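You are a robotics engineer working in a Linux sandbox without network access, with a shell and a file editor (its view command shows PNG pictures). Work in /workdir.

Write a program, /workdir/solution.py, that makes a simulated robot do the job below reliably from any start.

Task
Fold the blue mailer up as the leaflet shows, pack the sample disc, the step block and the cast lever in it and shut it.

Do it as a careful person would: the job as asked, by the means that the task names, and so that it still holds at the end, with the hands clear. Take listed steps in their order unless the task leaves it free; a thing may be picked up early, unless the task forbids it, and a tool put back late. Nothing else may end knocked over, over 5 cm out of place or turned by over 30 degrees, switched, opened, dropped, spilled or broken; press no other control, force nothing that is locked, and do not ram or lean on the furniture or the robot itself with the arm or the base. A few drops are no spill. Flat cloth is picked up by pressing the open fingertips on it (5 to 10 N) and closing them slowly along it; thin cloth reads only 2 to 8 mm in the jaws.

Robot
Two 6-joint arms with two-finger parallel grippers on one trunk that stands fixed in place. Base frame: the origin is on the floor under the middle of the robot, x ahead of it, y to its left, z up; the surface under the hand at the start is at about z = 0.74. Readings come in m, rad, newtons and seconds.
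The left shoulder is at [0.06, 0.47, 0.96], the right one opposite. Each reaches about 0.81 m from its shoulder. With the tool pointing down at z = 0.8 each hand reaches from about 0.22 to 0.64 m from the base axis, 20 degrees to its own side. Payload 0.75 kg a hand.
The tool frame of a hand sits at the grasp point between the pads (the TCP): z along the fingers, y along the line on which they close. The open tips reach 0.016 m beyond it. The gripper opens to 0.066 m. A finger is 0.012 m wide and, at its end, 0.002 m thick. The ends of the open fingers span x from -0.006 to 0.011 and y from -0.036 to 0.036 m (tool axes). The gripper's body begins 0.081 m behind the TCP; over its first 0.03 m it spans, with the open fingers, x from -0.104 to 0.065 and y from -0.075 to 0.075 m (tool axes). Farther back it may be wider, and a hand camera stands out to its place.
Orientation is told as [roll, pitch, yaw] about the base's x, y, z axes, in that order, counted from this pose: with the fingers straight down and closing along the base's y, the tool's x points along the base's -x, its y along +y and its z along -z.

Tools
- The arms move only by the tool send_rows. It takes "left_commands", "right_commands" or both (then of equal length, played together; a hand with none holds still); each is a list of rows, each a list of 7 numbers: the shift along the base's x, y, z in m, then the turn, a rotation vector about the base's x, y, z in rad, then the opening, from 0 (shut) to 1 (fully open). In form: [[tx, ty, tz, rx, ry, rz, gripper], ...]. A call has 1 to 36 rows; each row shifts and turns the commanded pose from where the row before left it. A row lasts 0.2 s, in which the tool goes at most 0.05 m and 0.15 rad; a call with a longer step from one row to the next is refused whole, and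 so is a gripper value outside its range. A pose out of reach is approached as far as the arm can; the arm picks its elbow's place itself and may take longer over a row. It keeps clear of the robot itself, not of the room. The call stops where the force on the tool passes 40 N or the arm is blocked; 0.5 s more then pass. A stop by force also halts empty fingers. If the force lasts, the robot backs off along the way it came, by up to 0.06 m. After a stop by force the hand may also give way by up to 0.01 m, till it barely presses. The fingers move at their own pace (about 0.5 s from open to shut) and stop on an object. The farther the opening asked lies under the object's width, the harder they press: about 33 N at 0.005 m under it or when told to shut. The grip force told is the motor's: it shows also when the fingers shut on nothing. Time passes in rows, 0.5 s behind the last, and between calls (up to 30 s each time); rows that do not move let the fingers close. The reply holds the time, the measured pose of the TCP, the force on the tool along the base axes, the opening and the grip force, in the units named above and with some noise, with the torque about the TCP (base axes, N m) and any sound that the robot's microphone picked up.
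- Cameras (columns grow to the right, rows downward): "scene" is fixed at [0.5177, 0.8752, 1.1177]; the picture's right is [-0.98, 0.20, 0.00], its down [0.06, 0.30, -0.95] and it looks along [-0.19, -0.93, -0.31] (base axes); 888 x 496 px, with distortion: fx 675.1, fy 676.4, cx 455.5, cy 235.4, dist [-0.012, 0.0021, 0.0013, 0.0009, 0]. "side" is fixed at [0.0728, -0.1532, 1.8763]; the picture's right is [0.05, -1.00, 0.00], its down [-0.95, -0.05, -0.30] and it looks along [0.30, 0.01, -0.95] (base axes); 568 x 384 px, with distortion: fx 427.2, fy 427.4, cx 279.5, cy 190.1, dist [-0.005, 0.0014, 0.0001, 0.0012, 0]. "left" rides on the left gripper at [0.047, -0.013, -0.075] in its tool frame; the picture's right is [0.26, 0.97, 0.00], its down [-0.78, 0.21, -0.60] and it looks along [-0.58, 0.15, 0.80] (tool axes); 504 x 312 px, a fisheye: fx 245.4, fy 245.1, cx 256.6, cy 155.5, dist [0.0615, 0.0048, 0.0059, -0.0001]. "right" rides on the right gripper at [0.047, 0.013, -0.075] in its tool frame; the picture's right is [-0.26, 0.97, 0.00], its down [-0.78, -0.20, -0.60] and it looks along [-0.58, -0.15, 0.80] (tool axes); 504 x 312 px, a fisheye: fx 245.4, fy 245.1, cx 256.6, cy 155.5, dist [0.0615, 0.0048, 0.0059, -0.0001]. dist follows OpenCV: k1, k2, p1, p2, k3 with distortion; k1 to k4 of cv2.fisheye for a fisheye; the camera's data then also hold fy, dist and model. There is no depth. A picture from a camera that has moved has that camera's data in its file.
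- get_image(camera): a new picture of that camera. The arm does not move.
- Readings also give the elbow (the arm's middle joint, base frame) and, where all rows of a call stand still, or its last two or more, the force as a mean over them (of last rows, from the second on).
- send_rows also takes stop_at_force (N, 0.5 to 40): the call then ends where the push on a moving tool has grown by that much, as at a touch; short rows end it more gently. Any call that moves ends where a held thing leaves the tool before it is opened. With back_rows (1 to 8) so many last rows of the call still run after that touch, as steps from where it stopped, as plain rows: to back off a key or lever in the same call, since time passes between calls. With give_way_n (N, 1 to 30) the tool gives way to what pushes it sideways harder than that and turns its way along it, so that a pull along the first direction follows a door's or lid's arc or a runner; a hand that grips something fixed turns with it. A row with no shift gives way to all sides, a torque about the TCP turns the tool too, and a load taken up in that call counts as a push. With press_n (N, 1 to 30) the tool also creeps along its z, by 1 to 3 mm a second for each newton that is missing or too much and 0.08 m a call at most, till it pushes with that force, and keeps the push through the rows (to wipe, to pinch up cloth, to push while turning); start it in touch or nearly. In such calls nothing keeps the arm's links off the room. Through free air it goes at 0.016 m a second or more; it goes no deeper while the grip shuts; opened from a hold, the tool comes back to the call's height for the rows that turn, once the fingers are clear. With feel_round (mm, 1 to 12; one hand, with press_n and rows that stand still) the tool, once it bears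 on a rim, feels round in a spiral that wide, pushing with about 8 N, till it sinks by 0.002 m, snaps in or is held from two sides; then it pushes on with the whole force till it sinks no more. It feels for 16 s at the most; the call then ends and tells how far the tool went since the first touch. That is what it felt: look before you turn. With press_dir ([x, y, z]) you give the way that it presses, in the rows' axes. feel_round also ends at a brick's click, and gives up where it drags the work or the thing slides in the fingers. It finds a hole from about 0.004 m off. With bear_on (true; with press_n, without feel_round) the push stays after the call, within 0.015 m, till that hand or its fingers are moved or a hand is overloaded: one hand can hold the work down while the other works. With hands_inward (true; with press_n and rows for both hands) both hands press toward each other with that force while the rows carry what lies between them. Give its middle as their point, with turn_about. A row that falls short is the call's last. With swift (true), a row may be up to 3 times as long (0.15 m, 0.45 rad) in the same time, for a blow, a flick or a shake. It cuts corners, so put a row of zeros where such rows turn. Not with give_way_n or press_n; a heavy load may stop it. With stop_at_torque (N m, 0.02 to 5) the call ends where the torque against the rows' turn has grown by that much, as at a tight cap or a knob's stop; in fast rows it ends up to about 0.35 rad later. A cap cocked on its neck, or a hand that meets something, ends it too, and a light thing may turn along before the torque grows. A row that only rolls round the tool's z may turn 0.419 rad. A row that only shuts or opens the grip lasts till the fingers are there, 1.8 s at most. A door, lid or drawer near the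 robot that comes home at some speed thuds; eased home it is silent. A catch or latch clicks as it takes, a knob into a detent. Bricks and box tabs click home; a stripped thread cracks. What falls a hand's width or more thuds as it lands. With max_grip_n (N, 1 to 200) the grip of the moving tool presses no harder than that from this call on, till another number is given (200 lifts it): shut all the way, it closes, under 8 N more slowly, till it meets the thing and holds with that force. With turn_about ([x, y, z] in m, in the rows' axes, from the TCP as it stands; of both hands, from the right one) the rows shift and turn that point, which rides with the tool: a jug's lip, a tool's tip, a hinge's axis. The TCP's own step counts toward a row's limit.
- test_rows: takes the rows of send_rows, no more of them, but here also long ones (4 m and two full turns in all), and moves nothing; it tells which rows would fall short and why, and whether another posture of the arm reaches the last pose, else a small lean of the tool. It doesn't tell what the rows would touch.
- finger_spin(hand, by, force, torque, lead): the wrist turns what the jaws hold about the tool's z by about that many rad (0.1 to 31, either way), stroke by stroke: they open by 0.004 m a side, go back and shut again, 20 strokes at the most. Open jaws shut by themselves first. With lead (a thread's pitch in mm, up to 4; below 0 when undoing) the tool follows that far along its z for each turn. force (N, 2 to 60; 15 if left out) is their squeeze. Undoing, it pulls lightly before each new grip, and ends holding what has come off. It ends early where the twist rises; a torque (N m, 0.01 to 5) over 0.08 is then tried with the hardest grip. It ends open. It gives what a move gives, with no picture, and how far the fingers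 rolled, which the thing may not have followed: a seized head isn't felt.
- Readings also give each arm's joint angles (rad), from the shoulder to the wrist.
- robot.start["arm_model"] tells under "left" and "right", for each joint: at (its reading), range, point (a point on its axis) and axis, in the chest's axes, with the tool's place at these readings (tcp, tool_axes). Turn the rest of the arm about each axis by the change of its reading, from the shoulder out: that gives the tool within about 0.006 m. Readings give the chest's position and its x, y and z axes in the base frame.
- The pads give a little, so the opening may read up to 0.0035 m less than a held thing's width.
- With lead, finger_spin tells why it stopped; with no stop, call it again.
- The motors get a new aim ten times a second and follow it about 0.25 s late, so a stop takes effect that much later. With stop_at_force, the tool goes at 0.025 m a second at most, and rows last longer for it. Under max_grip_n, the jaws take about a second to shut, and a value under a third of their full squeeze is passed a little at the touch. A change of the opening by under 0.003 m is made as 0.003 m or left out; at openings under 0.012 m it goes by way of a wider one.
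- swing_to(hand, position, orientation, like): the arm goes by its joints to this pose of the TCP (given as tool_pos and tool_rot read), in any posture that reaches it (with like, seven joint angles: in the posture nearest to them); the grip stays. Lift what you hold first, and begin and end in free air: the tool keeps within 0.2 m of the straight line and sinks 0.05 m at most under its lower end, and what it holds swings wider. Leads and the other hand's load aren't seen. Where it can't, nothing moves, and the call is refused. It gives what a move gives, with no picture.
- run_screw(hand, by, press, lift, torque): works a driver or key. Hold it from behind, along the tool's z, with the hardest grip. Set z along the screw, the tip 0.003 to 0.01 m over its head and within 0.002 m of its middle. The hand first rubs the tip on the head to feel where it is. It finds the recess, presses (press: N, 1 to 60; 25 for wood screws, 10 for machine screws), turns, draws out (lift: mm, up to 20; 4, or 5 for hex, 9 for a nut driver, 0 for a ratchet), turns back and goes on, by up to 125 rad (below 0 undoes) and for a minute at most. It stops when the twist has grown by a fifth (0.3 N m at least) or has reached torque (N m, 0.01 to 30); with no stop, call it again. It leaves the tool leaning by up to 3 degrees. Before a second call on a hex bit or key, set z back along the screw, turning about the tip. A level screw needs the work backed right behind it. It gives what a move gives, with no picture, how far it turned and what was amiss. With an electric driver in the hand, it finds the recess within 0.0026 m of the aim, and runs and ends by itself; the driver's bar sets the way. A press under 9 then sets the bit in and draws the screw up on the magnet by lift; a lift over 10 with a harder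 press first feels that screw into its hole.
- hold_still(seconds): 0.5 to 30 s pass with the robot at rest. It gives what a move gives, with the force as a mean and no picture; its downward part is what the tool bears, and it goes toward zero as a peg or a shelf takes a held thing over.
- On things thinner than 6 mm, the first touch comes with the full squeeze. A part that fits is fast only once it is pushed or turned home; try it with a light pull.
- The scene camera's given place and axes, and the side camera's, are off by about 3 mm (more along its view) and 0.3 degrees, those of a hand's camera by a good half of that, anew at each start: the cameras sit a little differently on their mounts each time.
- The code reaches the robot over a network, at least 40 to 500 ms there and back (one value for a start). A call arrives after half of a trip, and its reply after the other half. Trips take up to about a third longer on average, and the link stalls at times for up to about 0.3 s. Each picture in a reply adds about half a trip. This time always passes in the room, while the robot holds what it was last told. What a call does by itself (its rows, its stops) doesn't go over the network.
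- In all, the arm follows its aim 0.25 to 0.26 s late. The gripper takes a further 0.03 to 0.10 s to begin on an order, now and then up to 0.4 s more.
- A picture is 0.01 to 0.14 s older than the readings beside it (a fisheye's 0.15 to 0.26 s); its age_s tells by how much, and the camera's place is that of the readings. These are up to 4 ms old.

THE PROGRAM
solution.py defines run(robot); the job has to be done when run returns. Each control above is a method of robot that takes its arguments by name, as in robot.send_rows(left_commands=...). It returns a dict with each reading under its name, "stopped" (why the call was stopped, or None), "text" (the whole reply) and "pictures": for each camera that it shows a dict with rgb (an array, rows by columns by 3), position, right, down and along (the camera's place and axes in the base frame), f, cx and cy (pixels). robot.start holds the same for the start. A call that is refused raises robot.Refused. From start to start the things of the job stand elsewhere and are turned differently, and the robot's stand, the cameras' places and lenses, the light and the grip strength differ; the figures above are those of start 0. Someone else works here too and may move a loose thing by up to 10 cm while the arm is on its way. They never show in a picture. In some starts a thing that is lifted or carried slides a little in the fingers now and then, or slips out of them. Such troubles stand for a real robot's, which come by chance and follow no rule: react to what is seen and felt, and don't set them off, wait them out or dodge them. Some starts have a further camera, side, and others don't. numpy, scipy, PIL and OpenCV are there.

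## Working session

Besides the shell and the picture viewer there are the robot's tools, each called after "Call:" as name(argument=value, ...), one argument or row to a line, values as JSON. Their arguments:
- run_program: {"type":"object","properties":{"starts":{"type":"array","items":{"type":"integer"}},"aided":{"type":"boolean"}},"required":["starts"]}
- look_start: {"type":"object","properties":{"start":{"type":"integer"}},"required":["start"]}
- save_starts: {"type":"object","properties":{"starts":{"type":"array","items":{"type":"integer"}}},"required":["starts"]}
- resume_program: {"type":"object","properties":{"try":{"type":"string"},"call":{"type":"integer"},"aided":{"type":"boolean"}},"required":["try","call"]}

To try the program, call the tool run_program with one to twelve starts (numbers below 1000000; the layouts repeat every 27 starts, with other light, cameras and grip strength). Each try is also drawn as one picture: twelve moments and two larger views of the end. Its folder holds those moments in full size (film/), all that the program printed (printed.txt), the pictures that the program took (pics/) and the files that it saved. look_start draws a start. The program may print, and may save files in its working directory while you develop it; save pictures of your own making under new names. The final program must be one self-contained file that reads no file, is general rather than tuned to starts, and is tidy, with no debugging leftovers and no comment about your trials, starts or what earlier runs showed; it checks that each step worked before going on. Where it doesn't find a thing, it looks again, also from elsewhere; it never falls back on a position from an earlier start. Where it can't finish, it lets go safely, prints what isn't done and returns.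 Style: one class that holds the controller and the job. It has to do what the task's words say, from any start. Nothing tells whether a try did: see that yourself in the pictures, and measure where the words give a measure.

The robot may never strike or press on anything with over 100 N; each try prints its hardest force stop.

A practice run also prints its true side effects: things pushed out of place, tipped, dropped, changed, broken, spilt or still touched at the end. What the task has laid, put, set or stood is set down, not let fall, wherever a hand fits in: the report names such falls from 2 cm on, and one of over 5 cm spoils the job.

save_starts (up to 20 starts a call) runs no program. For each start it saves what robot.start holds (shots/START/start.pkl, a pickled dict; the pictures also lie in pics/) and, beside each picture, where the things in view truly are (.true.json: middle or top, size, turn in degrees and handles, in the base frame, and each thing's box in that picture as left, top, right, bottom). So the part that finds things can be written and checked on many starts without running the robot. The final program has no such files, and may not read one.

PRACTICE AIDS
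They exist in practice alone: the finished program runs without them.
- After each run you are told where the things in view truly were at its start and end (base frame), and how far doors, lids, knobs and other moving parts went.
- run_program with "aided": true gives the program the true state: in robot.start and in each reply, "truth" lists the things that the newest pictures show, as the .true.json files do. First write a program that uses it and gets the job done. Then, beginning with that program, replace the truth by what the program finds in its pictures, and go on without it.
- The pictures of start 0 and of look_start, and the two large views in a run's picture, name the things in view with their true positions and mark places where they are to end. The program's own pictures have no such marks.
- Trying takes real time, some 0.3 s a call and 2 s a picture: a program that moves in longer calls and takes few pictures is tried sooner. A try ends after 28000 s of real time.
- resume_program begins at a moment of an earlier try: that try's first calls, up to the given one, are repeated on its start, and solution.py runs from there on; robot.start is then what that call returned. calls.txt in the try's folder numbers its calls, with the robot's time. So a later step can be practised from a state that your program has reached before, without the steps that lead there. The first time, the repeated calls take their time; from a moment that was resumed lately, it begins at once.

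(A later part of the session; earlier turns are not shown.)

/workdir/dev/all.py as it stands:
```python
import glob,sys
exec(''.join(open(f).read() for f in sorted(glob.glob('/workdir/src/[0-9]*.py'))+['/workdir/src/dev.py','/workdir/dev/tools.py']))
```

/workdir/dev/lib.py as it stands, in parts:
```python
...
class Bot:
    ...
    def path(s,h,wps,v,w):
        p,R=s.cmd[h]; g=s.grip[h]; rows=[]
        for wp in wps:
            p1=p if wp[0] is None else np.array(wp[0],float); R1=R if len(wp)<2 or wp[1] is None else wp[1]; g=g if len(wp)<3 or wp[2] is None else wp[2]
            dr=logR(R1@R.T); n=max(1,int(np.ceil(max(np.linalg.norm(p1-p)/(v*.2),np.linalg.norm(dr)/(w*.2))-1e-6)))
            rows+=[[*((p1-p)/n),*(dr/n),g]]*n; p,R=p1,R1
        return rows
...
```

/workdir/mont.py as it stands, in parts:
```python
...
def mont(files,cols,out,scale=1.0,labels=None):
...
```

Call:
run_program(
  starts=[1017,1018,1020,1021,1022,1023],
  aided=false,
)

```text
start 1017: the program ran to its end; ended at 481 s after 320 calls; force stops 0; side effects: none; picture: runs/093_start1017/film.png
truly, at the start (base frame, m): blue mailer middle [0.246, -0.04, 0.741], turned -83.0 degrees; sample disc middle [0.382, 0.257, 0.748], turned 67.0 degrees; blue mailer inside top [0.25, -0.039, 0.743], turned -83.0 degrees; step block middle [0.394, 0.407, 0.748], turned -105.0 degrees; cast lever middle [0.532, -0.318, 0.748], turned 172.0 degrees; blue mailer back wall middle [0.342, -0.028, 0.741], turned to -0.0 degrees (shut 90.0, open 0.0); blue mailer right back ear middle [0.355, -0.15, 0.741], turned to 0.0 degrees (shut 90.0, open 0.0); blue mailer right outer wall middle [0.263, -0.172, 0.741], turned to 0.0 degrees (shut 90.0, open 0.0); blue mailer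 lid middle [0.435, -0.017, 0.741], turned to -0.0 degrees (shut 90.0, open 0.0); blue mailer right lid wing middle [0.45, -0.129, 0.741], turned to 0.0 degrees (shut 90.0, open 0.0); blue mailer right wall top middle [0.267, -0.209, 0.741], turned to 0.0 degrees (shut 90.0, open 0.0); blue mailer right inner wall middle [0.272, -0.246, 0.741], turned to 0.0 degrees (shut 90.0, open 0.0); blue mailer left back ear middle [0.325, 0.093, 0.741], turned to 0.0 degrees (shut 90.0, open 0.0); blue mailer front wall middle [0.151, -0.052, 0.741], turned to 0.0 degrees (shut 90.0, open 0.0); blue mailer right front ear middle [0.167, -0.173, 0.741], turned to -0.0 degrees (shut 90.0, open 0.0); blue mailer left lid wing middle [0.422, 0.095, 0.741], turned to 0.0 degrees (shut 90.0, open 0.0)
truly, at the end (base frame, m): blue mailer middle [0.246, -0.04, 0.741], turned -83.0 degrees; sample disc middle [0.382, 0.257, 0.748], turned 67.0 degrees; blue mailer inside top [0.25, -0.039, 0.743], turned -83.0 degrees; step block middle [0.394, 0.407, 0.748], turned -105.0 degrees; cast lever middle [0.532, -0.318, 0.748], turned 172.0 degrees; blue mailer right inner wall middle [0.272, -0.246, 0.741], turned to 0.0 degrees (shut 90.0, open 0.0); blue mailer right wall top middle [0.267, -0.209, 0.741], turned to 0.0 degrees (shut 90.0, open 0.0); blue mailer right outer wall middle [0.263, -0.172, 0.741], turned to 0.0 degrees (shut 90.0, open 0.0); blue mailer right back ear middle [0.355, -0.15, 0.741], turned to 0.0 degrees (shut 90.0, open 0.0); blue mailer left inner wall middle [0.221, 0.167, 0.741], turned to 0.0 degrees (shut 90.0, open 0.0); blue mailer right front ear middle [0.167, -0.173, 0.741], turned to -0.0 degrees (shut 90.0, open 0.0); blue mailer left wall top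 middle [0.225, 0.13, 0.741], turned to 0.0 degrees (shut 90.0, open 0.0); blue mailer right lid wing middle [0.45, -0.129, 0.741], turned to 0.0 degrees (shut 90.0, open 0.0); blue mailer left back ear middle [0.325, 0.093, 0.741], turned to 0.0 degrees (shut 90.0, open 0.0); blue mailer left outer wall middle [0.23, 0.092, 0.741], turned to 0.0 degrees (shut 90.0, open 0.0); blue mailer left lid wing middle [0.422, 0.095, 0.741], turned to 0.0 degrees (shut 90.0, open 0.0)
truly, parts that move: blue mailer back wall turns from 90 (shut) to 0 (open) degrees: -0 at the start, -0 to -0 on the way, -0 at the end; blue mailer right back ear turns from 90 (shut) to 0 (open) degrees: 0 at the start, 0 to 0 on the way, 0 at the end; blue mailer right outer wall turns from 90 (shut) to 0 (open) degrees: 0 at the start, 0 to 0 on the way, 0 at the end; blue mailer lid turns from 90 (shut) to 0 (open) degrees: -0 at the start, -0 to -0 on the way, -0 at the end; blue mailer right lid wing turns from 90 (shut) to 0 (open) degrees: 0 at the start, 0 to 0 on the way, 0 at the end; blue mailer right wall top turns from 90 (shut) to 0 (open) degrees: 0 at the start, 0 to 0 on the way, 0 at the end; blue mailer right inner wall turns from 90 (shut) to 0 (open) degrees: 0 at the start, 0 to 0 on the way, 0 at the end; blue mailer left back ear turns from 90 (shut) to 0 (open) degrees: 0 at the start, 0 to 0 on the way, 0 at the end
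finding the blank: the pictures of the blank do not agree
finding the blank: the pictures of the blank do not agree
finding the blank: the pictures of the blank do not agree
finding the blank: the pictures of the blank do not agree
finding the blank: the pictures of the blank do not agree
finding the blank: the pictures of the blank do not agree
finding the blank: the pictures of the blank do not agree
finding the blank: the pictures of the blank do not agree
Not done: finding the blank, clearing the table, raising the front wall, raising the back wall, folding the left side, folding the right side, packing the parts, folding the right wing, folding the left wing, shutting the lid

start 1018: the program ran to its end; ended at 1303 s after 643 calls; force stops 0; side effects: none; picture: runs/093_start1018/film.png
truly, at the start (base frame, m): blue mailer middle [0.254, 0.028, 0.741], turned -96.0 degrees; sample disc middle [0.317, 0.292, 0.748], turned 121.0 degrees; blue mailer inside top [0.258, 0.028, 0.743], turned -96.0 degrees; step block middle [0.403, 0.413, 0.748], turned 78.0 degrees; cast lever middle [0.445, -0.4, 0.748], turned -36.0 degrees; blue mailer right back ear middle [0.336, -0.104, 0.741], turned to 0.0 degrees (shut 90.0, open 0.0); blue mailer back wall middle [0.35, 0.018, 0.741], turned to -0.0 degrees (shut 90.0, open 0.0); blue mailer right lid wing middle [0.432, -0.104, 0.741], turned to 0.0 degrees (shut 90.0, open 0.0); blue mailer right outer wall middle [0.241, -0.104, 0.741], turned to 0.0 degrees (shut 90.0, open 0.0); blue mailer right wall top middle [0.237, -0.142, 0.741], turned to 0.0 degrees (shut 90.0, open 0.0); blue mailer lid middle [0.444, 0.008, 0.741], turned to -0.0 degrees (shut 90.0, open 0.0); blue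 mailer right inner wall middle [0.233, -0.179, 0.741], turned to 0.0 degrees (shut 90.0, open 0.0); blue mailer left inner wall middle [0.276, 0.235, 0.741], turned to 0.0 degrees (shut 90.0, open 0.0); blue mailer left wall top middle [0.272, 0.198, 0.741], turned to 0.0 degrees (shut 90.0, open 0.0); blue mailer left back ear middle [0.361, 0.14, 0.741], turned to 0.0 degrees (shut 90.0, open 0.0); blue mailer left outer wall middle [0.268, 0.16, 0.741], turned to 0.0 degrees (shut 90.0, open 0.0)
truly, at the end (base frame, m): blue mailer middle [0.327, -0.057, 0.741], turned -74.0 degrees; sample disc middle [0.316, -0.061, 0.751], turned -42.0 degrees; blue mailer inside top [0.331, -0.056, 0.743], turned -74.0 degrees; step block middle [0.324, -0.015, 0.751], turned 14.0 degrees; cast lever middle [0.351, -0.103, 0.751], turned 15.0 degrees; blue mailer right wall top middle [0.353, -0.149, 0.811], turned to 80.7 degrees (shut 90.0, open 0.0); blue mailer right outer wall middle [0.354, -0.152, 0.776], turned to 89.7 degrees (shut 90.0, open 0.0); blue mailer right inner wall middle [0.352, -0.145, 0.778], turned to 98.6 degrees (shut 90.0, open 0.0); blue mailer right lid wing middle [0.351, -0.138, 0.783], turned to 96.9 degrees (shut 90.0, open 0.0); blue mailer right back ear middle [0.385, -0.14, 0.774], turned to 89.6 degrees (shut 90.0, open 0.0); blue mailer lid middle [0.327, -0.057, 0.808], turned to 91.1 degrees (shut 90.0, open 0.0); blue mailer front wall middle [0.267, -0.074, 0.776], turned to 89.3 degrees (shut 90.0, open 0.0); blue mailer tuck flap middle [0.27, -0.073, 0.775], turned to 88.5 degrees (shut 90.0, open 0.0); blue mailer left wall top middle [0.301, 0.034, 0.811], turned to 80.5 degrees (shut 90.0, open 0.0); blue mailer left back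 ear middle [0.333, 0.043, 0.774], turned to 89.6 degrees (shut 90.0, open 0.0); blue mailer left outer wall middle [0.3, 0.038, 0.776], turned to 89.7 degrees (shut 90.0, open 0.0)
truly, parts that move: blue mailer right back ear turns from 90 (shut) to 0 (open) degrees: 0 at the start, -75.5 to 155.7 on the way, 89.6 at the end; blue mailer back wall turns from 90 (shut) to 0 (open) degrees: -0 at the start, -0 to 161.4 on the way, 91.1 at the end; blue mailer right lid wing turns from 90 (shut) to 0 (open) degrees: 0 at the start, 0 to 167.5 on the way, 96.9 at the end; blue mailer right outer wall turns from 90 (shut) to 0 (open) degrees: 0 at the start, 0 to 90.3 on the way, 89.7 at the end; blue mailer right wall top turns from 90 (shut) to 0 (open) degrees: 0 at the start, 0 to 98.5 on the way, 80.7 at the end; blue mailer lid turns from 90 (shut) to 0 (open) degrees: -0 at the start, -44.7 to 91.1 on the way, 91.1 at the end; blue mailer right inner wall turns from 90 (shut) to 0 (open) degrees: 0 at the start, -0.1 to 101.4 on the way, 98.6 at the end; blue mailer left inner wall turns from 90 (shut) to 0 (open) degrees: 0 at the start, -0.1 to 109.9 on the way, 98.9 at the end

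start 1020: the program ran to its end; ended at 1142 s after 683 calls; force stops 1, the hardest at 40 N; side effects: none; picture: runs/093_start1020/film.png
truly, at the start (base frame, m): blue mailer middle [0.251, 0.001, 0.741], turned -85.0 degrees; sample disc middle [0.585, 0.093, 0.748], turned 167.0 degrees; blue mailer inside top [0.255, 0.001, 0.743], turned -85.0 degrees; step block middle [0.534, 0.245, 0.748], turned -126.0 degrees; cast lever middle [0.438, -0.425, 0.748], turned -168.0 degrees; blue mailer right back ear middle [0.356, -0.113, 0.741], turned to 0.0 degrees (shut 90.0, open 0.0); blue mailer right lid wing middle [0.451, -0.095, 0.741], turned to 0.0 degrees (shut 90.0, open 0.0); blue mailer right wall top middle [0.266, -0.17, 0.741], turned to 0.0 degrees (shut 90.0, open 0.0); blue mailer right inner wall middle [0.269, -0.207, 0.741], turned to 0.0 degrees (shut 90.0, open 0.0); blue mailer right outer wall middle [0.263, -0.132, 0.741], turned to 0.0 degrees (shut 90.0, open 0.0); blue mailer left back ear middle [0.334, 0.131, 0.741], turned to 0.0 degrees (shut 90.0, open 0.0); blue mailer left lid wing middle [0.431, 0.13, 0.741], turned to 0.0 degrees (shut 90.0, open 0.0); blue mailer back wall middle [0.347, 0.009, 0.741], turned to -0.0 degrees (shut 90.0, open 0.0); blue mailer left wall top middle [0.236, 0.171, 0.741], turned to 0.0 degrees (shut 90.0, open 0.0); blue mailer left inner wall middle [0.233, 0.208, 0.741], turned to 0.0 degrees (shut 90.0, open 0.0); blue mailer left outer wall middle [0.239, 0.133, 0.741], turned to 0.0 degrees (shut 90.0, open 0.0)
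truly, at the end (base frame, m): blue mailer middle [0.332, -0.064, 0.741], turned -78.0 degrees; sample disc middle [0.315, -0.064, 0.751], turned -132.0 degrees; blue mailer inside top [0.336, -0.063, 0.743], turned -78.0 degrees; step block middle [0.333, -0.016, 0.751], turned -169.0 degrees; cast lever middle [0.348, -0.108, 0.751], turned 14.0 degrees; blue mailer right wall top middle [0.351, -0.157, 0.811], turned to 81.0 degrees (shut 90.0, open 0.0); blue mailer right front ear middle [0.318, -0.164, 0.775], turned to 89.6 degrees (shut 90.0, open 0.0); blue mailer right outer wall middle [0.352, -0.16, 0.776], turned to 89.7 degrees (shut 90.0, open 0.0); blue mailer right inner wall middle [0.351, -0.153, 0.778], turned to 98.3 degrees (shut 90.0, open 0.0); blue mailer right lid wing middle [0.35, -0.146, 0.783], turned to 96.7 degrees (shut 90.0, open 0.0); blue mailer right back ear middle [0.384, -0.15, 0.774], turned to 89.6 degrees (shut 90.0, open 0.0); blue mailer lid middle [0.332, -0.064, 0.808], turned to 91.1 degrees (shut 90.0, open 0.0); blue mailer front wall middle [0.271, -0.077, 0.776], turned to 89.3 degrees (shut 90.0, open 0.0); blue mailer tuck flap middle [0.274, -0.076, 0.775], turned to 88.5 degrees (shut 90.0, open 0.0); blue mailer left wall top middle [0.313, 0.029, 0.811], turned to 81.6 degrees (shut 90.0, open 0.0); blue mailer back wall middle [0.392, -0.052, 0.776], turned to 91.1 degrees (shut 90.0, open 0.0)
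truly, parts that move: blue mailer right back ear turns from 90 (shut) to 0 (open) degrees: 0 at the start, -76.2 to 157.7 on the way, 89.6 at the end; blue mailer right lid wing turns from 90 (shut) to 0 (open) degrees: 0 at the start, 0 to 168.5 on the way, 96.7 at the end; blue mailer right wall top turns from 90 (shut) to 0 (open) degrees: 0 at the start, 0 to 97.9 on the way, 81 at the end; blue mailer right inner wall turns from 90 (shut) to 0 (open) degrees: 0 at the start, -0.1 to 111.3 on the way, 98.3 at the end; blue mailer right outer wall turns from 90 (shut) to 0 (open) degrees: 0 at the start, -0.1 to 90.3 on the way, 89.7 at the end; blue mailer left back ear turns from 90 (shut) to 0 (open) degrees: 0 at the start, -76.2 to 151.3 on the way, 89.6 at the end; blue mailer left lid wing turns from 90 (shut) to 0 (open) degrees: 0 at the start, 0 to 169.7 on the way, 97.6 at the end; blue mailer back wall turns from 90 (shut) to 0 (open) degrees: -0 at the start, -0.1 to 161.6 on the way, 91.1 at the end
raising the front wall: stopped in row 5 (left hand): the force on the tool passed its limit at 40 N (the readings are from after the stop); the commanded pose is now the measured one

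start 1021: the program ran to its end; ended at 1320 s after 745 calls; force stops 2, the hardest at 40 N; side effects: none; picture: runs/093_start1021/film.png
truly, at the start (base frame, m): blue mailer middle [0.249, 0.016, 0.741], turned -105.0 degrees; sample disc middle [0.426, 0.287, 0.748], turned 23.0 degrees; blue mailer inside top [0.253, 0.015, 0.743], turned -105.0 degrees; step block middle [0.477, 0.386, 0.748], turned -9.0 degrees; cast lever middle [0.452, -0.203, 0.748], turned 61.0 degrees; blue mailer back wall middle [0.342, -0.009, 0.741], turned to -0.0 degrees (shut 90.0, open 0.0); blue mailer right back ear middle [0.308, -0.127, 0.741], turned to 0.0 degrees (shut 90.0, open 0.0); blue mailer lid middle [0.433, -0.034, 0.741], turned to -0.0 degrees (shut 90.0, open 0.0); blue mailer right lid wing middle [0.404, -0.143, 0.741], turned to 0.0 degrees (shut 90.0, open 0.0); blue mailer right outer wall middle [0.214, -0.113, 0.741], turned to 0.0 degrees (shut 90.0, open 0.0); blue mailer left back ear middle [0.372, 0.11, 0.741], turned to 0.0 degrees (shut 90.0, open 0.0); blue mailer tuck flap middle [0.52, -0.057, 0.741], turned to -0.0 degrees (shut 90.0, open 0.0); blue mailer left lid wing middle [0.462, 0.075, 0.741], turned to 0.0 degrees (shut 90.0, open 0.0); blue mailer right wall top middle [0.204, -0.149, 0.741], turned to 0.0 degrees (shut 90.0, open 0.0); blue mailer left inner wall middle [0.303, 0.217, 0.741], turned to 0.0 degrees (shut 90.0, open 0.0); blue mailer left wall top middle [0.293, 0.181, 0.741], turned to 0.0 degrees (shut 90.0, open 0.0)
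truly, at the end (base frame, m): blue mailer middle [0.331, -0.058, 0.741], turned -74.0 degrees; sample disc middle [0.322, -0.062, 0.751], turned 159.0 degrees; blue mailer inside top [0.335, -0.057, 0.743], turned -74.0 degrees; step block middle [0.331, -0.013, 0.751], turned -164.0 degrees; cast lever middle [0.35, -0.108, 0.751], turned 14.0 degrees; blue mailer right wall top middle [0.357, -0.15, 0.811], turned to 80.4 degrees (shut 90.0, open 0.0); blue mailer right outer wall middle [0.358, -0.153, 0.776], turned to 89.7 degrees (shut 90.0, open 0.0); blue mailer right inner wall middle [0.356, -0.146, 0.778], turned to 98.9 degrees (shut 90.0, open 0.0); blue mailer right lid wing middle [0.355, -0.138, 0.783], turned to 97.1 degrees (shut 90.0, open 0.0); blue mailer right back ear middle [0.389, -0.14, 0.774], turned to 89.6 degrees (shut 90.0, open 0.0); blue mailer lid middle [0.331, -0.058, 0.808], turned to 91.2 degrees (shut 90.0, open 0.0); blue mailer front wall middle [0.272, -0.075, 0.776], turned to 89.3 degrees (shut 90.0, open 0.0); blue mailer tuck flap middle [0.274, -0.074, 0.775], turned to 88.4 degrees (shut 90.0, open 0.0); leaflet middle [0.646, -0.32, 0.873], turned -93.0 degrees; blue mailer left wall top middle [0.306, 0.034, 0.811], turned to 81.9 degrees (shut 90.0, open 0.0); blue mailer left back ear middle [0.338, 0.043, 0.774], turned to 89.6 degrees (shut 90.0, open 0.0)
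truly, parts that move: blue mailer back wall turns from 90 (shut) to 0 (open) degrees: -0 at the start, -0 to 161.9 on the way, 91 at the end; blue mailer right back ear turns from 90 (shut) to 0 (open) degrees: 0 at the start, -77 to 164.4 on the way, 89.6 at the end; blue mailer lid turns from 90 (shut) to 0 (open) degrees: -0 at the start, -43.8 to 91.2 on the way, 91.2 at the end; blue mailer right lid wing turns from 90 (shut) to 0 (open) degrees: 0 at the start, 0 to 168.6 on the way, 97.1 at the end; blue mailer right outer wall turns from 90 (shut) to 0 (open) degrees: 0 at the start, 0 to 90.3 on the way, 89.7 at the end; blue mailer left back ear turns from 90 (shut) to 0 (open) degrees: 0 at the start, -77 to 155.5 on the way, 89.6 at the end; blue mailer tuck flap turns from 90 (shut) to 0 (open) degrees: -0 at the start, -1.3 to 114.9 on the way, 88.4 at the end; blue mailer left lid wing turns from 90 (shut) to 0 (open) degrees: 0 at the start, 0 to 169 on the way, 96.7 at the end
raising the front wall: stopped in row 5 (left hand): the force on the tool passed its limit at 40 N (the readings are from after the stop); the commanded pose is now the measured one
raising the front wall: stopped in row 8 (left hand): the force on the tool passed its limit at 40 N (the readings are from after the stop); the commanded pose is now the measured one

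start 1022: the program ran to its end; ended at 1278 s after 664 calls; force stops 0; side effects: none; picture: runs/093_start1022/film.png
truly, at the start (base frame, m): blue mailer middle [0.281, -0.009, 0.741], turned -98.0 degrees; sample disc middle [0.429, 0.194, 0.748], turned 146.0 degrees; blue mailer inside top [0.285, -0.01, 0.743], turned -98.0 degrees; step block middle [0.371, 0.312, 0.748], turned 57.0 degrees; cast lever middle [0.432, -0.368, 0.748], turned -34.0 degrees; blue mailer right back ear middle [0.357, -0.144, 0.741], turned to 0.0 degrees (shut 90.0, open 0.0); blue mailer right outer wall middle [0.262, -0.141, 0.741], turned to 0.0 degrees (shut 90.0, open 0.0); blue mailer back wall middle [0.376, -0.023, 0.741], turned to -0.0 degrees (shut 90.0, open 0.0); blue mailer right wall top middle [0.256, -0.178, 0.741], turned to 0.0 degrees (shut 90.0, open 0.0); blue mailer right lid wing middle [0.453, -0.149, 0.741], turned to 0.0 degrees (shut 90.0, open 0.0); blue mailer right inner wall middle [0.251, -0.215, 0.741], turned to 0.0 degrees (shut 90.0, open 0.0); blue mailer lid middle [0.469, -0.037, 0.741], turned to -0.0 degrees (shut 90.0, open 0.0); blue mailer right front ear middle [0.17, -0.117, 0.741], turned to -0.0 degrees (shut 90.0, open 0.0); blue mailer front wall middle [0.186, 0.005, 0.741], turned to 0.0 degrees (shut 90.0, open 0.0); blue mailer left inner wall middle [0.311, 0.197, 0.741], turned to 0.0 degrees (shut 90.0, open 0.0); blue mailer left wall top middle [0.306, 0.16, 0.741], turned to 0.0 degrees (shut 90.0, open 0.0)
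truly, at the end (base frame, m): blue mailer middle [0.327, -0.056, 0.741], turned -77.0 degrees; sample disc middle [0.313, -0.06, 0.751], turned -79.0 degrees; blue mailer inside top [0.331, -0.055, 0.743], turned -77.0 degrees; step block middle [0.322, -0.014, 0.751], turned -168.0 degrees; cast lever middle [0.349, -0.103, 0.751], turned 14.0 degrees; blue mailer right wall top middle [0.349, -0.149, 0.811], turned to 79.7 degrees (shut 90.0, open 0.0); blue mailer right front ear middle [0.316, -0.156, 0.775], turned to 89.6 degrees (shut 90.0, open 0.0); blue mailer right outer wall middle [0.35, -0.152, 0.776], turned to 89.7 degrees (shut 90.0, open 0.0); blue mailer right inner wall middle [0.348, -0.145, 0.778], turned to 99.6 degrees (shut 90.0, open 0.0); blue mailer right lid wing middle [0.347, -0.137, 0.783], turned to 97.4 degrees (shut 90.0, open 0.0); blue mailer right back ear middle [0.382, -0.141, 0.774], turned to 89.6 degrees (shut 90.0, open 0.0); blue mailer lid middle [0.328, -0.056, 0.808], turned to 91.1 degrees (shut 90.0, open 0.0); blue mailer front wall middle [0.267, -0.07, 0.776], turned to 89.3 degrees (shut 90.0, open 0.0); blue mailer tuck flap middle [0.27, -0.07, 0.775], turned to 88.5 degrees (shut 90.0, open 0.0); blue mailer left wall top middle [0.305, 0.037, 0.811], turned to 80.2 degrees (shut 90.0, open 0.0); blue mailer back wall middle [0.386, -0.042, 0.776], turned to 91.1 degrees (shut 90.0, open 0.0)
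truly, parts that move: blue mailer right back ear turns from 90 (shut) to 0 (open) degrees: 0 at the start, -76.9 to 155.9 on the way, 89.6 at the end; blue mailer right outer wall turns from 90 (shut) to 0 (open) degrees: 0 at the start, 0 to 90.3 on the way, 89.7 at the end; blue mailer back wall turns from 90 (shut) to 0 (open) degrees: -0 at the start, -0 to 161.8 on the way, 91.1 at the end; blue mailer right wall top turns from 90 (shut) to 0 (open) degrees: 0 at the start, 0 to 98.5 on the way, 79.7 at the end; blue mailer right lid wing turns from 90 (shut) to 0 (open) degrees: 0 at the start, 0 to 168.8 on the way, 97.4 at the end; blue mailer right inner wall turns from 90 (shut) to 0 (open) degrees: 0 at the start, -0.1 to 111 on the way, 99.6 at the end; blue mailer lid turns from 90 (shut) to 0 (open) degrees: -0 at the start, -45.9 to 91.1 on the way, 91.1 at the end; blue mailer right front ear turns from 90 (shut) to 0 (open) degrees: -0 at the start, -70.9 to 159.3 on the way, 89.6 at the end

start 1023: the program ran to its end; ended at 1251 s after 662 calls; force stops 0; side effects: none; picture: runs/093_start1023/film.png
truly, at the start (base frame, m): blue mailer middle [0.307, 0.084, 0.741], turned -114.0 degrees; sample disc middle [0.684, 0.146, 0.748], turned -21.0 degrees; blue mailer inside top [0.311, 0.083, 0.743], turned -114.0 degrees; step block middle [0.508, 0.368, 0.748], turned -71.0 degrees; cast lever middle [0.454, -0.26, 0.748], turned 164.0 degrees; blue mailer left inner wall middle [0.392, 0.274, 0.741], turned to 0.0 degrees (shut 90.0, open 0.0); blue mailer left wall top middle [0.377, 0.24, 0.741], turned to 0.0 degrees (shut 90.0, open 0.0); blue mailer left outer wall middle [0.361, 0.206, 0.741], turned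 to 0.0 degrees (shut 90.0, open 0.0); blue mailer left front ear middle [0.271, 0.235, 0.741], turned to -0.0 degrees (shut 90.0, open 0.0); blue mailer right back ear middle [0.343, -0.066, 0.741], turned to 0.0 degrees (shut 90.0, open 0.0); blue mailer left back ear middle [0.444, 0.157, 0.741], turned to 0.0 degrees (shut 90.0, open 0.0); blue mailer right outer wall middle [0.253, -0.037, 0.741], turned to 0.0 degrees (shut 90.0, open 0.0); blue mailer right lid wing middle [0.435, -0.097, 0.741], turned to 0.0 degrees (shut 90.0, open 0.0); blue mailer right wall top middle [0.237, -0.072, 0.741], turned to 0.0 degrees (shut 90.0, open 0.0); blue mailer back wall middle [0.395, 0.045, 0.741], turned to -0.0 degrees (shut 90.0, open 0.0); blue mailer right inner wall middle [0.222, -0.106, 0.741], turned to 0.0 degrees (shut 90.0, open 0.0)
truly, at the end (base frame, m): blue mailer middle [0.325, -0.056, 0.741], turned -75.0 degrees; sample disc middle [0.311, -0.058, 0.751], turned 24.0 degrees; blue mailer inside top [0.329, -0.054, 0.743], turned -75.0 degrees; step block middle [0.318, -0.009, 0.751], turned 13.0 degrees; cast lever middle [0.342, -0.103, 0.751], turned -167.0 degrees; blue mailer right wall top middle [0.349, -0.148, 0.811], turned to 79.8 degrees (shut 90.0, open 0.0); blue mailer right outer wall middle [0.349, -0.151, 0.776], turned to 89.7 degrees (shut 90.0, open 0.0); blue mailer right inner wall middle [0.348, -0.144, 0.778], turned to 99.5 degrees (shut 90.0, open 0.0); blue mailer right lid wing middle [0.347, -0.136, 0.783], turned to 97.4 degrees (shut 90.0, open 0.0); blue mailer right back ear middle [0.381, -0.139, 0.774], turned to 89.6 degrees (shut 90.0, open 0.0); blue mailer lid middle [0.325, -0.055, 0.808], turned to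 91.1 degrees (shut 90.0, open 0.0); blue mailer front wall middle [0.265, -0.071, 0.776], turned to 89.3 degrees (shut 90.0, open 0.0); blue mailer tuck flap middle [0.268, -0.07, 0.775], turned to 88.5 degrees (shut 90.0, open 0.0); blue mailer left wall top middle [0.301, 0.037, 0.811], turned to 83.5 degrees (shut 90.0, open 0.0); blue mailer left back ear middle [0.333, 0.045, 0.774], turned to 89.6 degrees (shut 90.0, open 0.0); blue mailer left outer wall middle [0.3, 0.04, 0.776], turned to 89.6 degrees (shut 90.0, open 0.0)
truly, parts that move: blue mailer left inner wall turns from 90 (shut) to 0 (open) degrees: 0 at the start, -0.1 to 102.1 on the way, 95.8 at the end; blue mailer left wall top turns from 90 (shut) to 0 (open) degrees: 0 at the start, -0.1 to 97.9 on the way, 83.5 at the end; blue mailer left outer wall turns from 90 (shut) to 0 (open) degrees: 0 at the start, 0 to 90.3 on the way, 89.6 at the end; blue mailer left front ear turns from 90 (shut) to 0 (open) degrees: -0 at the start, -74 to 158.4 on the way, 89.6 at the end; blue mailer right back ear turns from 90 (shut) to 0 (open) degrees: 0 at the start, -76.4 to 156.4 on the way, 89.6 at the end; blue mailer left back ear turns from 90 (shut) to 0 (open) degrees: 0 at the start, -76.4 to 148 on the way, 89.6 at the end; blue mailer right outer wall turns from 90 (shut) to 0 (open) degrees: 0 at the start, 0 to 90.3 on the way, 89.7 at the end; blue mailer right lid wing turns from 90 (shut) to 0 (open) degrees: 0 at the start, 0 to 168.8 on the way, 97.4 at the end
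```

```bash
cd /workdir; ls runs/093_start1017 runs/093_start1017/pics | head -50; head -50 runs/093_start1017/calls.txt | cut -c1-160; cat mont.py; cat dev/lk.py
```

```text
runs/093_start1017:
calls.txt
film
film.png
pics
printed.txt
solution.py

runs/093_start1017/pics:
000_left.json
000_left.png
000_right.json
000_right.png
000_scene.json
000_scene.png
000_side.json
000_side.png
005_left.json
005_left.png
006_right.json
006_right.png
007_scene.json
007_scene.png
009_left.json
009_left.png
012_left.json
012_left.png
014_left.json
014_left.png
017_left.json
017_left.png
019_left.json
019_left.png
022_left.json
022_left.png
027_right.json
027_right.png
030_right.json
030_right.png
032_right.json
032_right.png
035_right.json
035_right.png
037_right.json
037_right.png
040_right.json
040_right.png
055_left.json
055_left.png
056_right.json
1 4.5 s send_rows
2 5.3 s send_rows
3 6.1 s send_rows
4 6.2 s get_image
5 6.3 s get_image
6 6.5 s get_image
7 10.0 s send_rows
8 10.1 s get_image
9 12.3 s send_rows
10 12.4 s get_image
11 16.1 s send_rows
12 16.2 s get_image
13 18.1 s send_rows
14 18.1 s get_image
15 22.9 s send_rows
16 22.9 s get_image
17 25.4 s send_rows
18 25.5 s get_image
19 30.4 s send_rows
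20 31.2 s send_rows
21 34.3 s send_rows
22 34.4 s get_image
23 36.6 s send_rows
24 36.7 s get_image
25 40.4 s send_rows
26 40.5 s get_image
27 42.3 s send_rows
28 42.4 s get_image
29 47.1 s send_rows
30 47.2 s get_image
31 49.6 s send_rows
32 49.7 s get_image
33 54.6 s send_rows
34 55.4 s send_rows
35 58.7 s send_rows
36 59.9 s send_rows
37 60.9 s send_rows
38 62.0 s send_rows
39 62.8 s send_rows
40 63.5 s send_rows
41 64.5 s send_rows
42 65.3 s send_rows
43 66.1 s send_rows
44 66.3 s get_image
45 66.4 s get_image
46 66.5 s get_image
47 69.9 s send_rows
48 70.0 s get_image
49 72.2 s send_rows
50 72.3 s get_image
import sys,cv2,numpy as np
def mont(files,cols,out,scale=1.0,labels=None):
    ims=[]
    for i,f in enumerate(files):
        im=cv2.imread(f) if isinstance(f,str) else f
        if im is None: im=np.zeros((100,100,3),np.uint8)
        im=cv2.resize(im,None,fx=scale,fy=scale,interpolation=cv2.INTER_AREA if scale<1 else cv2.INTER_CUBIC)
        l=labels[i] if labels else (f[-32:] if isinstance(f,str) else '')
        cv2.putText(im,l,(3,12),cv2.FONT_HERSHEY_SIMPLEX,0.4,(0,255,255),1)
        ims.append(im)
    h=max(i.shape[0] for i in ims);w=max(i.shape[1] for i in ims)
    rows=(len(ims)+cols-1)//cols
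    M=np.zeros((rows*h,cols*w,3),np.uint8)
    for k,i in enumerate(ims): M[k//cols*h:k//cols*h+i.shape[0],k%cols*w:k%cols*w+i.shape[1]]=i
    cv2.imwrite(out,M)
if __name__=='__main__':
    mont(sys.argv[4:],int(sys.argv[2]),sys.argv[1],float(sys.argv[3]))
exec(open('/workdir/dev/all.py').read())
def looks(run):
    for f in sorted(glob.glob(f'/workdir/runs/{run}/look*.pkl')):
        n=int(f[-7:-4]); prior,expected,astray,true,goals,caller=pickle.load(open(f,'rb'))[:6]
        cams=[]
        for k in range(4):
            g=glob.glob(f'/workdir/runs/{run}/p{n+k:03d}_*.pkl')
            if g and not g[0].endswith('side.pkl') and len(cams)<3:
                j,cam=loadp(g[0]); cams.append(cam)
        yield n,j,cams,prior,expected,astray,true,caller
def diff(a,b,lim=2.5): return f"d({a['x']-b['x']:.1f},{a['y']-b['y']:.1f},{wrap(a['yaw']-b['yaw']):.1f}) "+' '.join(f'{short(k)}{a[k]-b[k]:+.0f}' for k in NAMES[1:] if abs(a[k]-b[k])>lim)
```

```bash
cd /workdir; P=runs/093_start1017/pics; python3 mont.py v/m.png 3 1.0 $P/005_left.png $P/006_right.png $P/009_left.png $P/012_left.png $P/014_left.png $P/022_left.png $P/027_right.png $P/030_right.png $P/037_right.png; cat $P/005_left.json; cat dev/all.py | head -30; grep -n "def loadp" -A12 dev/*.py
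```

```text
{"position": [0.3257, 0.411, 1.0213], "right": [0.9964, 0.0797, -0.0286], "down": [0.0694, -0.5762, 0.8144], "along": [0.0484, -0.8135, -0.5796], "f": 245.4, "cx": 256.6, "cy": 155.5, "fy": 245.1, "dist": [0.0615, 0.0048, 0.0059, -0.0001], "model": "fisheye", "age_s": 0.257}import glob,sys
exec(''.join(open(f).read() for f in sorted(glob.glob('/workdir/src/[0-9]*.py'))+['/workdir/src/dev.py','/workdir/dev/tools.py']))
dev/tools.py:4:def loadp(f):
dev/tools.py-5-    """-> job-like object, raw camera"""
dev/tools.py-6-    d,off,mounts,box,truth,reading=pickle.load(open(f,'rb')); rgb=cv2.imread(f[:-4]+'.png')[...,::-1].copy()
dev/tools.py-7-    cam=make_camera(dict(rgb=rgb,right=[1,0,0],down=[0,1,0],along=[0,0,1],position=[0,0,0],f=1,cx=0,cy=0)); vars(cam).update(d)
dev/tools.py-8-    j=Dev.__new__(Dev); j.offsets,j.mounts,j.box,j.truth,j.reading=off,mounts,box,truth,reading; j.n=0
dev/tools.py-9-    return j,cam
dev/tools.py-10-def overlay(box,cam,scale=2):
dev/tools.py-11-    e=visible_edges(panel_frames(box),cam); im=cv2.resize(cam.rgb[...,::-1],None,fx=scale,fy=scale,interpolation=cv2.INTER_CUBIC)
dev/tools.py-12-    if e is not None:
dev/tools.py-13-        for q in e.pixels: cv2.circle(im,tuple(int(round((v+.5)*scale-.5)) for v in q),1,(0,0,255),-1)
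dev/tools.py-14-    return im
dev/tools.py-15-def joints(h,pose):
dev/tools.py-16-    R=attitude(pose); A=joint_axes(h,pose[:3],R); S,E,W=A[0][1],A[2][1],A[3][1]; n,f,m,z=A[1][0],A[3][0],A[4][0],A[5][0]
```

View /workdir/v/m.png

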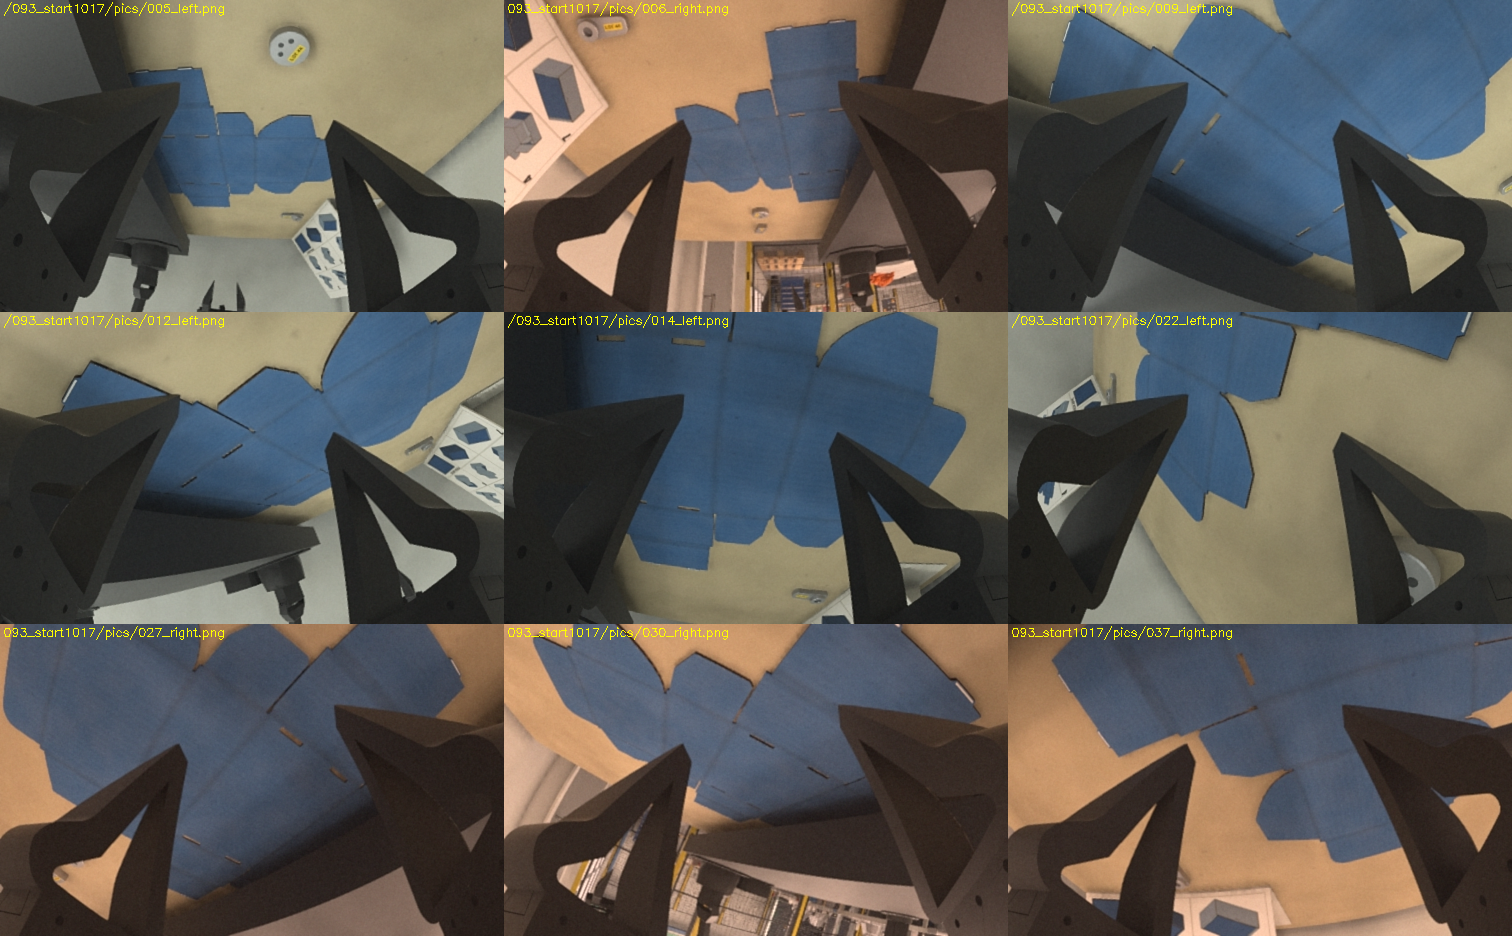

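View /workdir/runs/093_start1017/pics/007_scene.png

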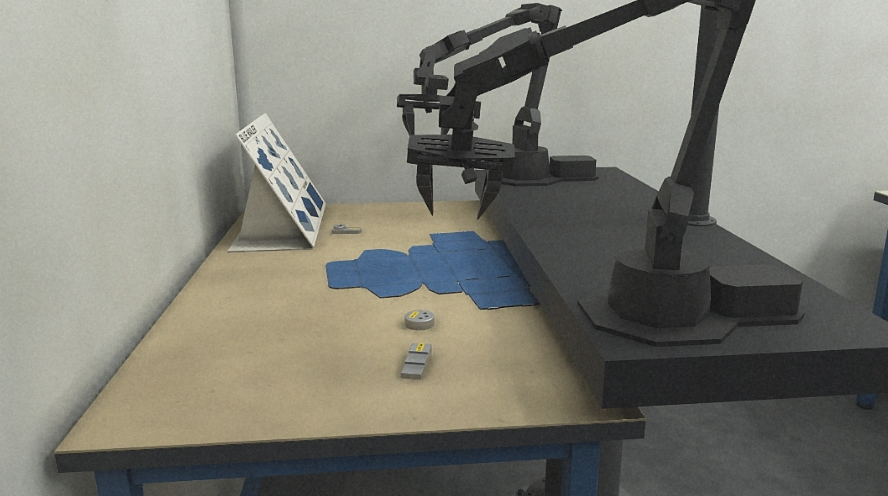

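```bash
cd /workdir; ls shots | tr '\n' ' '; ls shots/0 shots/0/pics; cat shots/0/pics/000_left.true.json | head -c 900
```

```text
0 1 10 11 12 13 14 15 16 17 18 19 2 20 21 22 23 24 25 26 3 4 5 6 7 8 9 shots/0:
pics
start.pkl

shots/0/pics:
000_left.json
000_left.png
000_left.true.json
000_right.json
000_right.png
000_right.true.json
000_scene.json
000_scene.png
000_scene.true.json
000_side.json
000_side.png
000_side.true.json
{"time_s": 0.0, "things": [{"name": "blue mailer", "centre": [0.281, 0.065, 0.741], "size": [0.196, 0.123, 0.003], "yaw": -86.0, "tilt": 0, "foot_top_z": [0.74, 0.743], "box": [7, -148, 203, 4]}, {"name": "sample disc", "centre": [0.59, 0.192, 0.748], "size": [0.05, 0.05, 0.016], "yaw": -117.0, "tilt": 0, "foot_top_z": [0.74, 0.756], "box": [160, 125, 193, 157]}, {"name": "blue mailer inside", "top": [0.285, 0.065, 0.743], "size": [0.152, 0.096], "yaw": -86.0}, {"name": "step block", "centre": [0.525, 0.305, 0.748], "size": [0.082, 0.03, 0.017], "yaw": -134.0, "tilt": 0, "foot_top_z": [0.74, 0.757], "box": [231, 91, 280, 146]}, {"name": "cast lever", "centre": [0.506, -0.288, 0.748], "size": [0.072, 0.035, 0.017], "yaw": 172.0, "tilt": 0, "foot_top_z": [0.74, 0.757], "box": [-44, 31, -20, 78]}, {"name": "blue mailer left lid wing", "centre": [0.463, 0.191, 0.741], "handles": [[0.473, 0.2
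```

Call:
save_starts(
  starts=[1017,2000,2001,2002,2003,2004,2005,2006,2007,2008,2009,2010,2011,2012,2013,2014,2015,2016,2017,2018],
)

```text
shots/1017: start.pkl, pics/000_scene.true.json, pics/000_right.true.json, pics/000_left.true.json, pics/000_side.true.json
shots/2000: start.pkl, pics/000_scene.true.json, pics/000_right.true.json, pics/000_left.true.json, pics/000_side.true.json
shots/2001: start.pkl, pics/000_scene.true.json, pics/000_right.true.json, pics/000_left.true.json, pics/000_side.true.json
shots/2002: start.pkl, pics/000_scene.true.json, pics/000_right.true.json, pics/000_left.true.json, pics/000_side.true.json
shots/2003: start.pkl, pics/000_scene.true.json, pics/000_right.true.json, pics/000_left.true.json, pics/000_side.true.json
shots/2004: start.pkl, pics/000_scene.true.json, pics/000_right.true.json, pics/000_left.true.json, pics/000_side.true.json
shots/2005: start.pkl, pics/000_scene.true.json, pics/000_right.true.json, pics/000_left.true.json, pics/000_side.true.json
shots/2006: start.pkl, pics/000_scene.true.json, pics/000_right.true.json, pics/000_left.true.json, pics/000_side.true.json
shots/2007: start.pkl, pics/000_scene.true.json, pics/000_right.true.json, pics/000_left.true.json, pics/000_side.true.json
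shots/2008: start.pkl, pics/000_scene.true.json, pics/000_right.true.json, pics/000_left.true.json, pics/000_side.true.json
shots/2009: start.pkl, pics/000_scene.true.json, pics/000_right.true.json, pics/000_left.true.json, pics/000_side.true.json
shots/2010: start.pkl, pics/000_scene.true.json, pics/000_right.true.json, pics/000_left.true.json, pics/000_side.true.json
shots/2011: start.pkl, pics/000_scene.true.json, pics/000_right.true.json, pics/000_left.true.json, pics/000_side.true.json
shots/2012: start.pkl, pics/000_scene.true.json, pics/000_right.true.json, pics/000_left.true.json, pics/000_side.true.json
shots/2013: start.pkl, pics/000_scene.true.json, pics/000_right.true.json, pics/000_left.true.json, pics/000_side.true.json
shots/2014: start.pkl, pics/000_scene.true.json, pics/000_right.true.json, pics/000_left.true.json, pics/000_side.true.json
shots/2015: start.pkl, pics/000_scene.true.json, pics/000_right.true.json, pics/000_left.true.json, pics/000_side.true.json
shots/2016: start.pkl, pics/000_scene.true.json, pics/000_right.true.json, pics/000_left.true.json, pics/000_side.true.json
shots/2017: start.pkl, pics/000_scene.true.json, pics/000_right.true.json, pics/000_left.true.json, pics/000_side.true.json
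shots/2018: start.pkl, pics/000_scene.true.json, pics/000_right.true.json, pics/000_left.true.json, pics/000_side.true.json
```

Call:
save_starts(
  starts=[2019,2020,2021,2022,2023,2024,2025,2026,2027,2028,2029,2030,2031,2032,2033,2034,2035,2036,2037,2038],
)

```text
shots/2019: start.pkl, pics/000_scene.true.json, pics/000_right.true.json, pics/000_left.true.json, pics/000_side.true.json
shots/2020: start.pkl, pics/000_scene.true.json, pics/000_right.true.json, pics/000_left.true.json, pics/000_side.true.json
shots/2021: start.pkl, pics/000_scene.true.json, pics/000_right.true.json, pics/000_left.true.json, pics/000_side.true.json
shots/2022: start.pkl, pics/000_scene.true.json, pics/000_right.true.json, pics/000_left.true.json, pics/000_side.true.json
shots/2023: start.pkl, pics/000_scene.true.json, pics/000_right.true.json, pics/000_left.true.json, pics/000_side.true.json
shots/2024: start.pkl, pics/000_scene.true.json, pics/000_right.true.json, pics/000_left.true.json, pics/000_side.true.json
shots/2025: start.pkl, pics/000_scene.true.json, pics/000_right.true.json, pics/000_left.true.json, pics/000_side.true.json
shots/2026: start.pkl, pics/000_scene.true.json, pics/000_right.true.json, pics/000_left.true.json, pics/000_side.true.json
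shots/2027: start.pkl, pics/000_scene.true.json, pics/000_right.true.json, pics/000_left.true.json, pics/000_side.true.json
shots/2028: start.pkl, pics/000_scene.true.json, pics/000_right.true.json, pics/000_left.true.json, pics/000_side.true.json
shots/2029: start.pkl, pics/000_scene.true.json, pics/000_right.true.json, pics/000_left.true.json, pics/000_side.true.json
shots/2030: start.pkl, pics/000_scene.true.json, pics/000_right.true.json, pics/000_left.true.json, pics/000_side.true.json
shots/2031: start.pkl, pics/000_scene.true.json, pics/000_right.true.json, pics/000_left.true.json, pics/000_side.true.json
shots/2032: start.pkl, pics/000_scene.true.json, pics/000_right.true.json, pics/000_left.true.json, pics/000_side.true.json
shots/2033: start.pkl, pics/000_scene.true.json, pics/000_right.true.json, pics/000_left.true.json, pics/000_side.true.json
shots/2034: start.pkl, pics/000_scene.true.json, pics/000_right.true.json, pics/000_left.true.json, pics/000_side.true.json
shots/2035: start.pkl, pics/000_scene.true.json, pics/000_right.true.json, pics/000_left.true.json, pics/000_side.true.json
shots/2036: start.pkl, pics/000_scene.true.json, pics/000_right.true.json, pics/000_left.true.json, pics/000_side.true.json
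shots/2037: start.pkl, pics/000_scene.true.json, pics/000_right.true.json, pics/000_left.true.json, pics/000_side.true.json
shots/2038: start.pkl, pics/000_scene.true.json, pics/000_right.true.json, pics/000_left.true.json, pics/000_side.true.json
```

Call:
save_starts(
  starts=[2039,2040,2041,2042,2043,2044,2045,2046,2047,2048,2049,2050,2051,2052,2053,2054,2055,2056,2057,2058],
)

```text
shots/2039: start.pkl, pics/000_scene.true.json, pics/000_right.true.json, pics/000_left.true.json, pics/000_side.true.json
shots/2040: start.pkl, pics/000_scene.true.json, pics/000_right.true.json, pics/000_left.true.json, pics/000_side.true.json
shots/2041: start.pkl, pics/000_scene.true.json, pics/000_right.true.json, pics/000_left.true.json, pics/000_side.true.json
shots/2042: start.pkl, pics/000_scene.true.json, pics/000_right.true.json, pics/000_left.true.json, pics/000_side.true.json
shots/2043: start.pkl, pics/000_scene.true.json, pics/000_right.true.json, pics/000_left.true.json, pics/000_side.true.json
shots/2044: start.pkl, pics/000_scene.true.json, pics/000_right.true.json, pics/000_left.true.json, pics/000_side.true.json
shots/2045: start.pkl, pics/000_scene.true.json, pics/000_right.true.json, pics/000_left.true.json, pics/000_side.true.json
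shots/2046: start.pkl, pics/000_scene.true.json, pics/000_right.true.json, pics/000_left.true.json, pics/000_side.true.json
shots/2047: start.pkl, pics/000_scene.true.json, pics/000_right.true.json, pics/000_left.true.json, pics/000_side.true.json
shots/2048: start.pkl, pics/000_scene.true.json, pics/000_right.true.json, pics/000_left.true.json, pics/000_side.true.json
shots/2049: start.pkl, pics/000_scene.true.json, pics/000_right.true.json, pics/000_left.true.json, pics/000_side.true.json
shots/2050: start.pkl, pics/000_scene.true.json, pics/000_right.true.json, pics/000_left.true.json, pics/000_side.true.json
shots/2051: start.pkl, pics/000_scene.true.json, pics/000_right.true.json, pics/000_left.true.json, pics/000_side.true.json
shots/2052: start.pkl, pics/000_scene.true.json, pics/000_right.true.json, pics/000_left.true.json, pics/000_side.true.json
shots/2053: start.pkl, pics/000_scene.true.json, pics/000_right.true.json, pics/000_left.true.json, pics/000_side.true.json
shots/2054: start.pkl, pics/000_scene.true.json, pics/000_right.true.json, pics/000_left.true.json, pics/000_side.true.json
shots/2055: start.pkl, pics/000_scene.true.json, pics/000_right.true.json, pics/000_left.true.json, pics/000_side.true.json
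shots/2056: start.pkl, pics/000_scene.true.json, pics/000_right.true.json, pics/000_left.true.json, pics/000_side.true.json
shots/2057: start.pkl, pics/000_scene.true.json, pics/000_right.true.json, pics/000_left.true.json, pics/000_side.true.json
shots/2058: start.pkl, pics/000_scene.true.json, pics/000_right.true.json, pics/000_left.true.json, pics/000_side.true.json
```

Call:
save_starts(
  starts=[2059,2060,2061,2062,2063,2064,2065,2066,2067,2068,2069,2070,2071,2072,2073,2074,2075,2076,2077,2078],
)

```text
shots/2059: start.pkl, pics/000_scene.true.json, pics/000_right.true.json, pics/000_left.true.json, pics/000_side.true.json
shots/2060: start.pkl, pics/000_scene.true.json, pics/000_right.true.json, pics/000_left.true.json, pics/000_side.true.json
shots/2061: start.pkl, pics/000_scene.true.json, pics/000_right.true.json, pics/000_left.true.json, pics/000_side.true.json
shots/2062: start.pkl, pics/000_scene.true.json, pics/000_right.true.json, pics/000_left.true.json, pics/000_side.true.json
shots/2063: start.pkl, pics/000_scene.true.json, pics/000_right.true.json, pics/000_left.true.json, pics/000_side.true.json
shots/2064: start.pkl, pics/000_scene.true.json, pics/000_right.true.json, pics/000_left.true.json, pics/000_side.true.json
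shots/2065: start.pkl, pics/000_scene.true.json, pics/000_right.true.json, pics/000_left.true.json, pics/000_side.true.json
shots/2066: start.pkl, pics/000_scene.true.json, pics/000_right.true.json, pics/000_left.true.json, pics/000_side.true.json
shots/2067: start.pkl, pics/000_scene.true.json, pics/000_right.true.json, pics/000_left.true.json, pics/000_side.true.json
shots/2068: start.pkl, pics/000_scene.true.json, pics/000_right.true.json, pics/000_left.true.json, pics/000_side.true.json
shots/2069: start.pkl, pics/000_scene.true.json, pics/000_right.true.json, pics/000_left.true.json, pics/000_side.true.json
shots/2070: start.pkl, pics/000_scene.true.json, pics/000_right.true.json, pics/000_left.true.json, pics/000_side.true.json
shots/2071: start.pkl, pics/000_scene.true.json, pics/000_right.true.json, pics/000_left.true.json, pics/000_side.true.json
shots/2072: start.pkl, pics/000_scene.true.json, pics/000_right.true.json, pics/000_left.true.json, pics/000_side.true.json
shots/2073: start.pkl, pics/000_scene.true.json, pics/000_right.true.json, pics/000_left.true.json, pics/000_side.true.json
shots/2074: start.pkl, pics/000_scene.true.json, pics/000_right.true.json, pics/000_left.true.json, pics/000_side.true.json
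shots/2075: start.pkl, pics/000_scene.true.json, pics/000_right.true.json, pics/000_left.true.json, pics/000_side.true.json
shots/2076: start.pkl, pics/000_scene.true.json, pics/000_right.true.json, pics/000_left.true.json, pics/000_side.true.json
shots/2077: start.pkl, pics/000_scene.true.json, pics/000_right.true.json, pics/000_left.true.json, pics/000_side.true.json
shots/2078: start.pkl, pics/000_scene.true.json, pics/000_right.true.json, pics/000_left.true.json, pics/000_side.true.json
```

```bash
cd /workdir; python3 - <<'EOF'
import glob,cv2,sys
sys.path.insert(0,'/workdir')
from mont import mont
ids=sorted(int(d.split('/')[-1]) for d in glob.glob('shots/*'))
ids=[i for i in ids if i>=1000]
mont([f'shots/{i}/pics/000_left.png' for i in ids],10,'v/m.png',0.31,[str(i) for i in ids])
EOF
```

```text
(no output)
```

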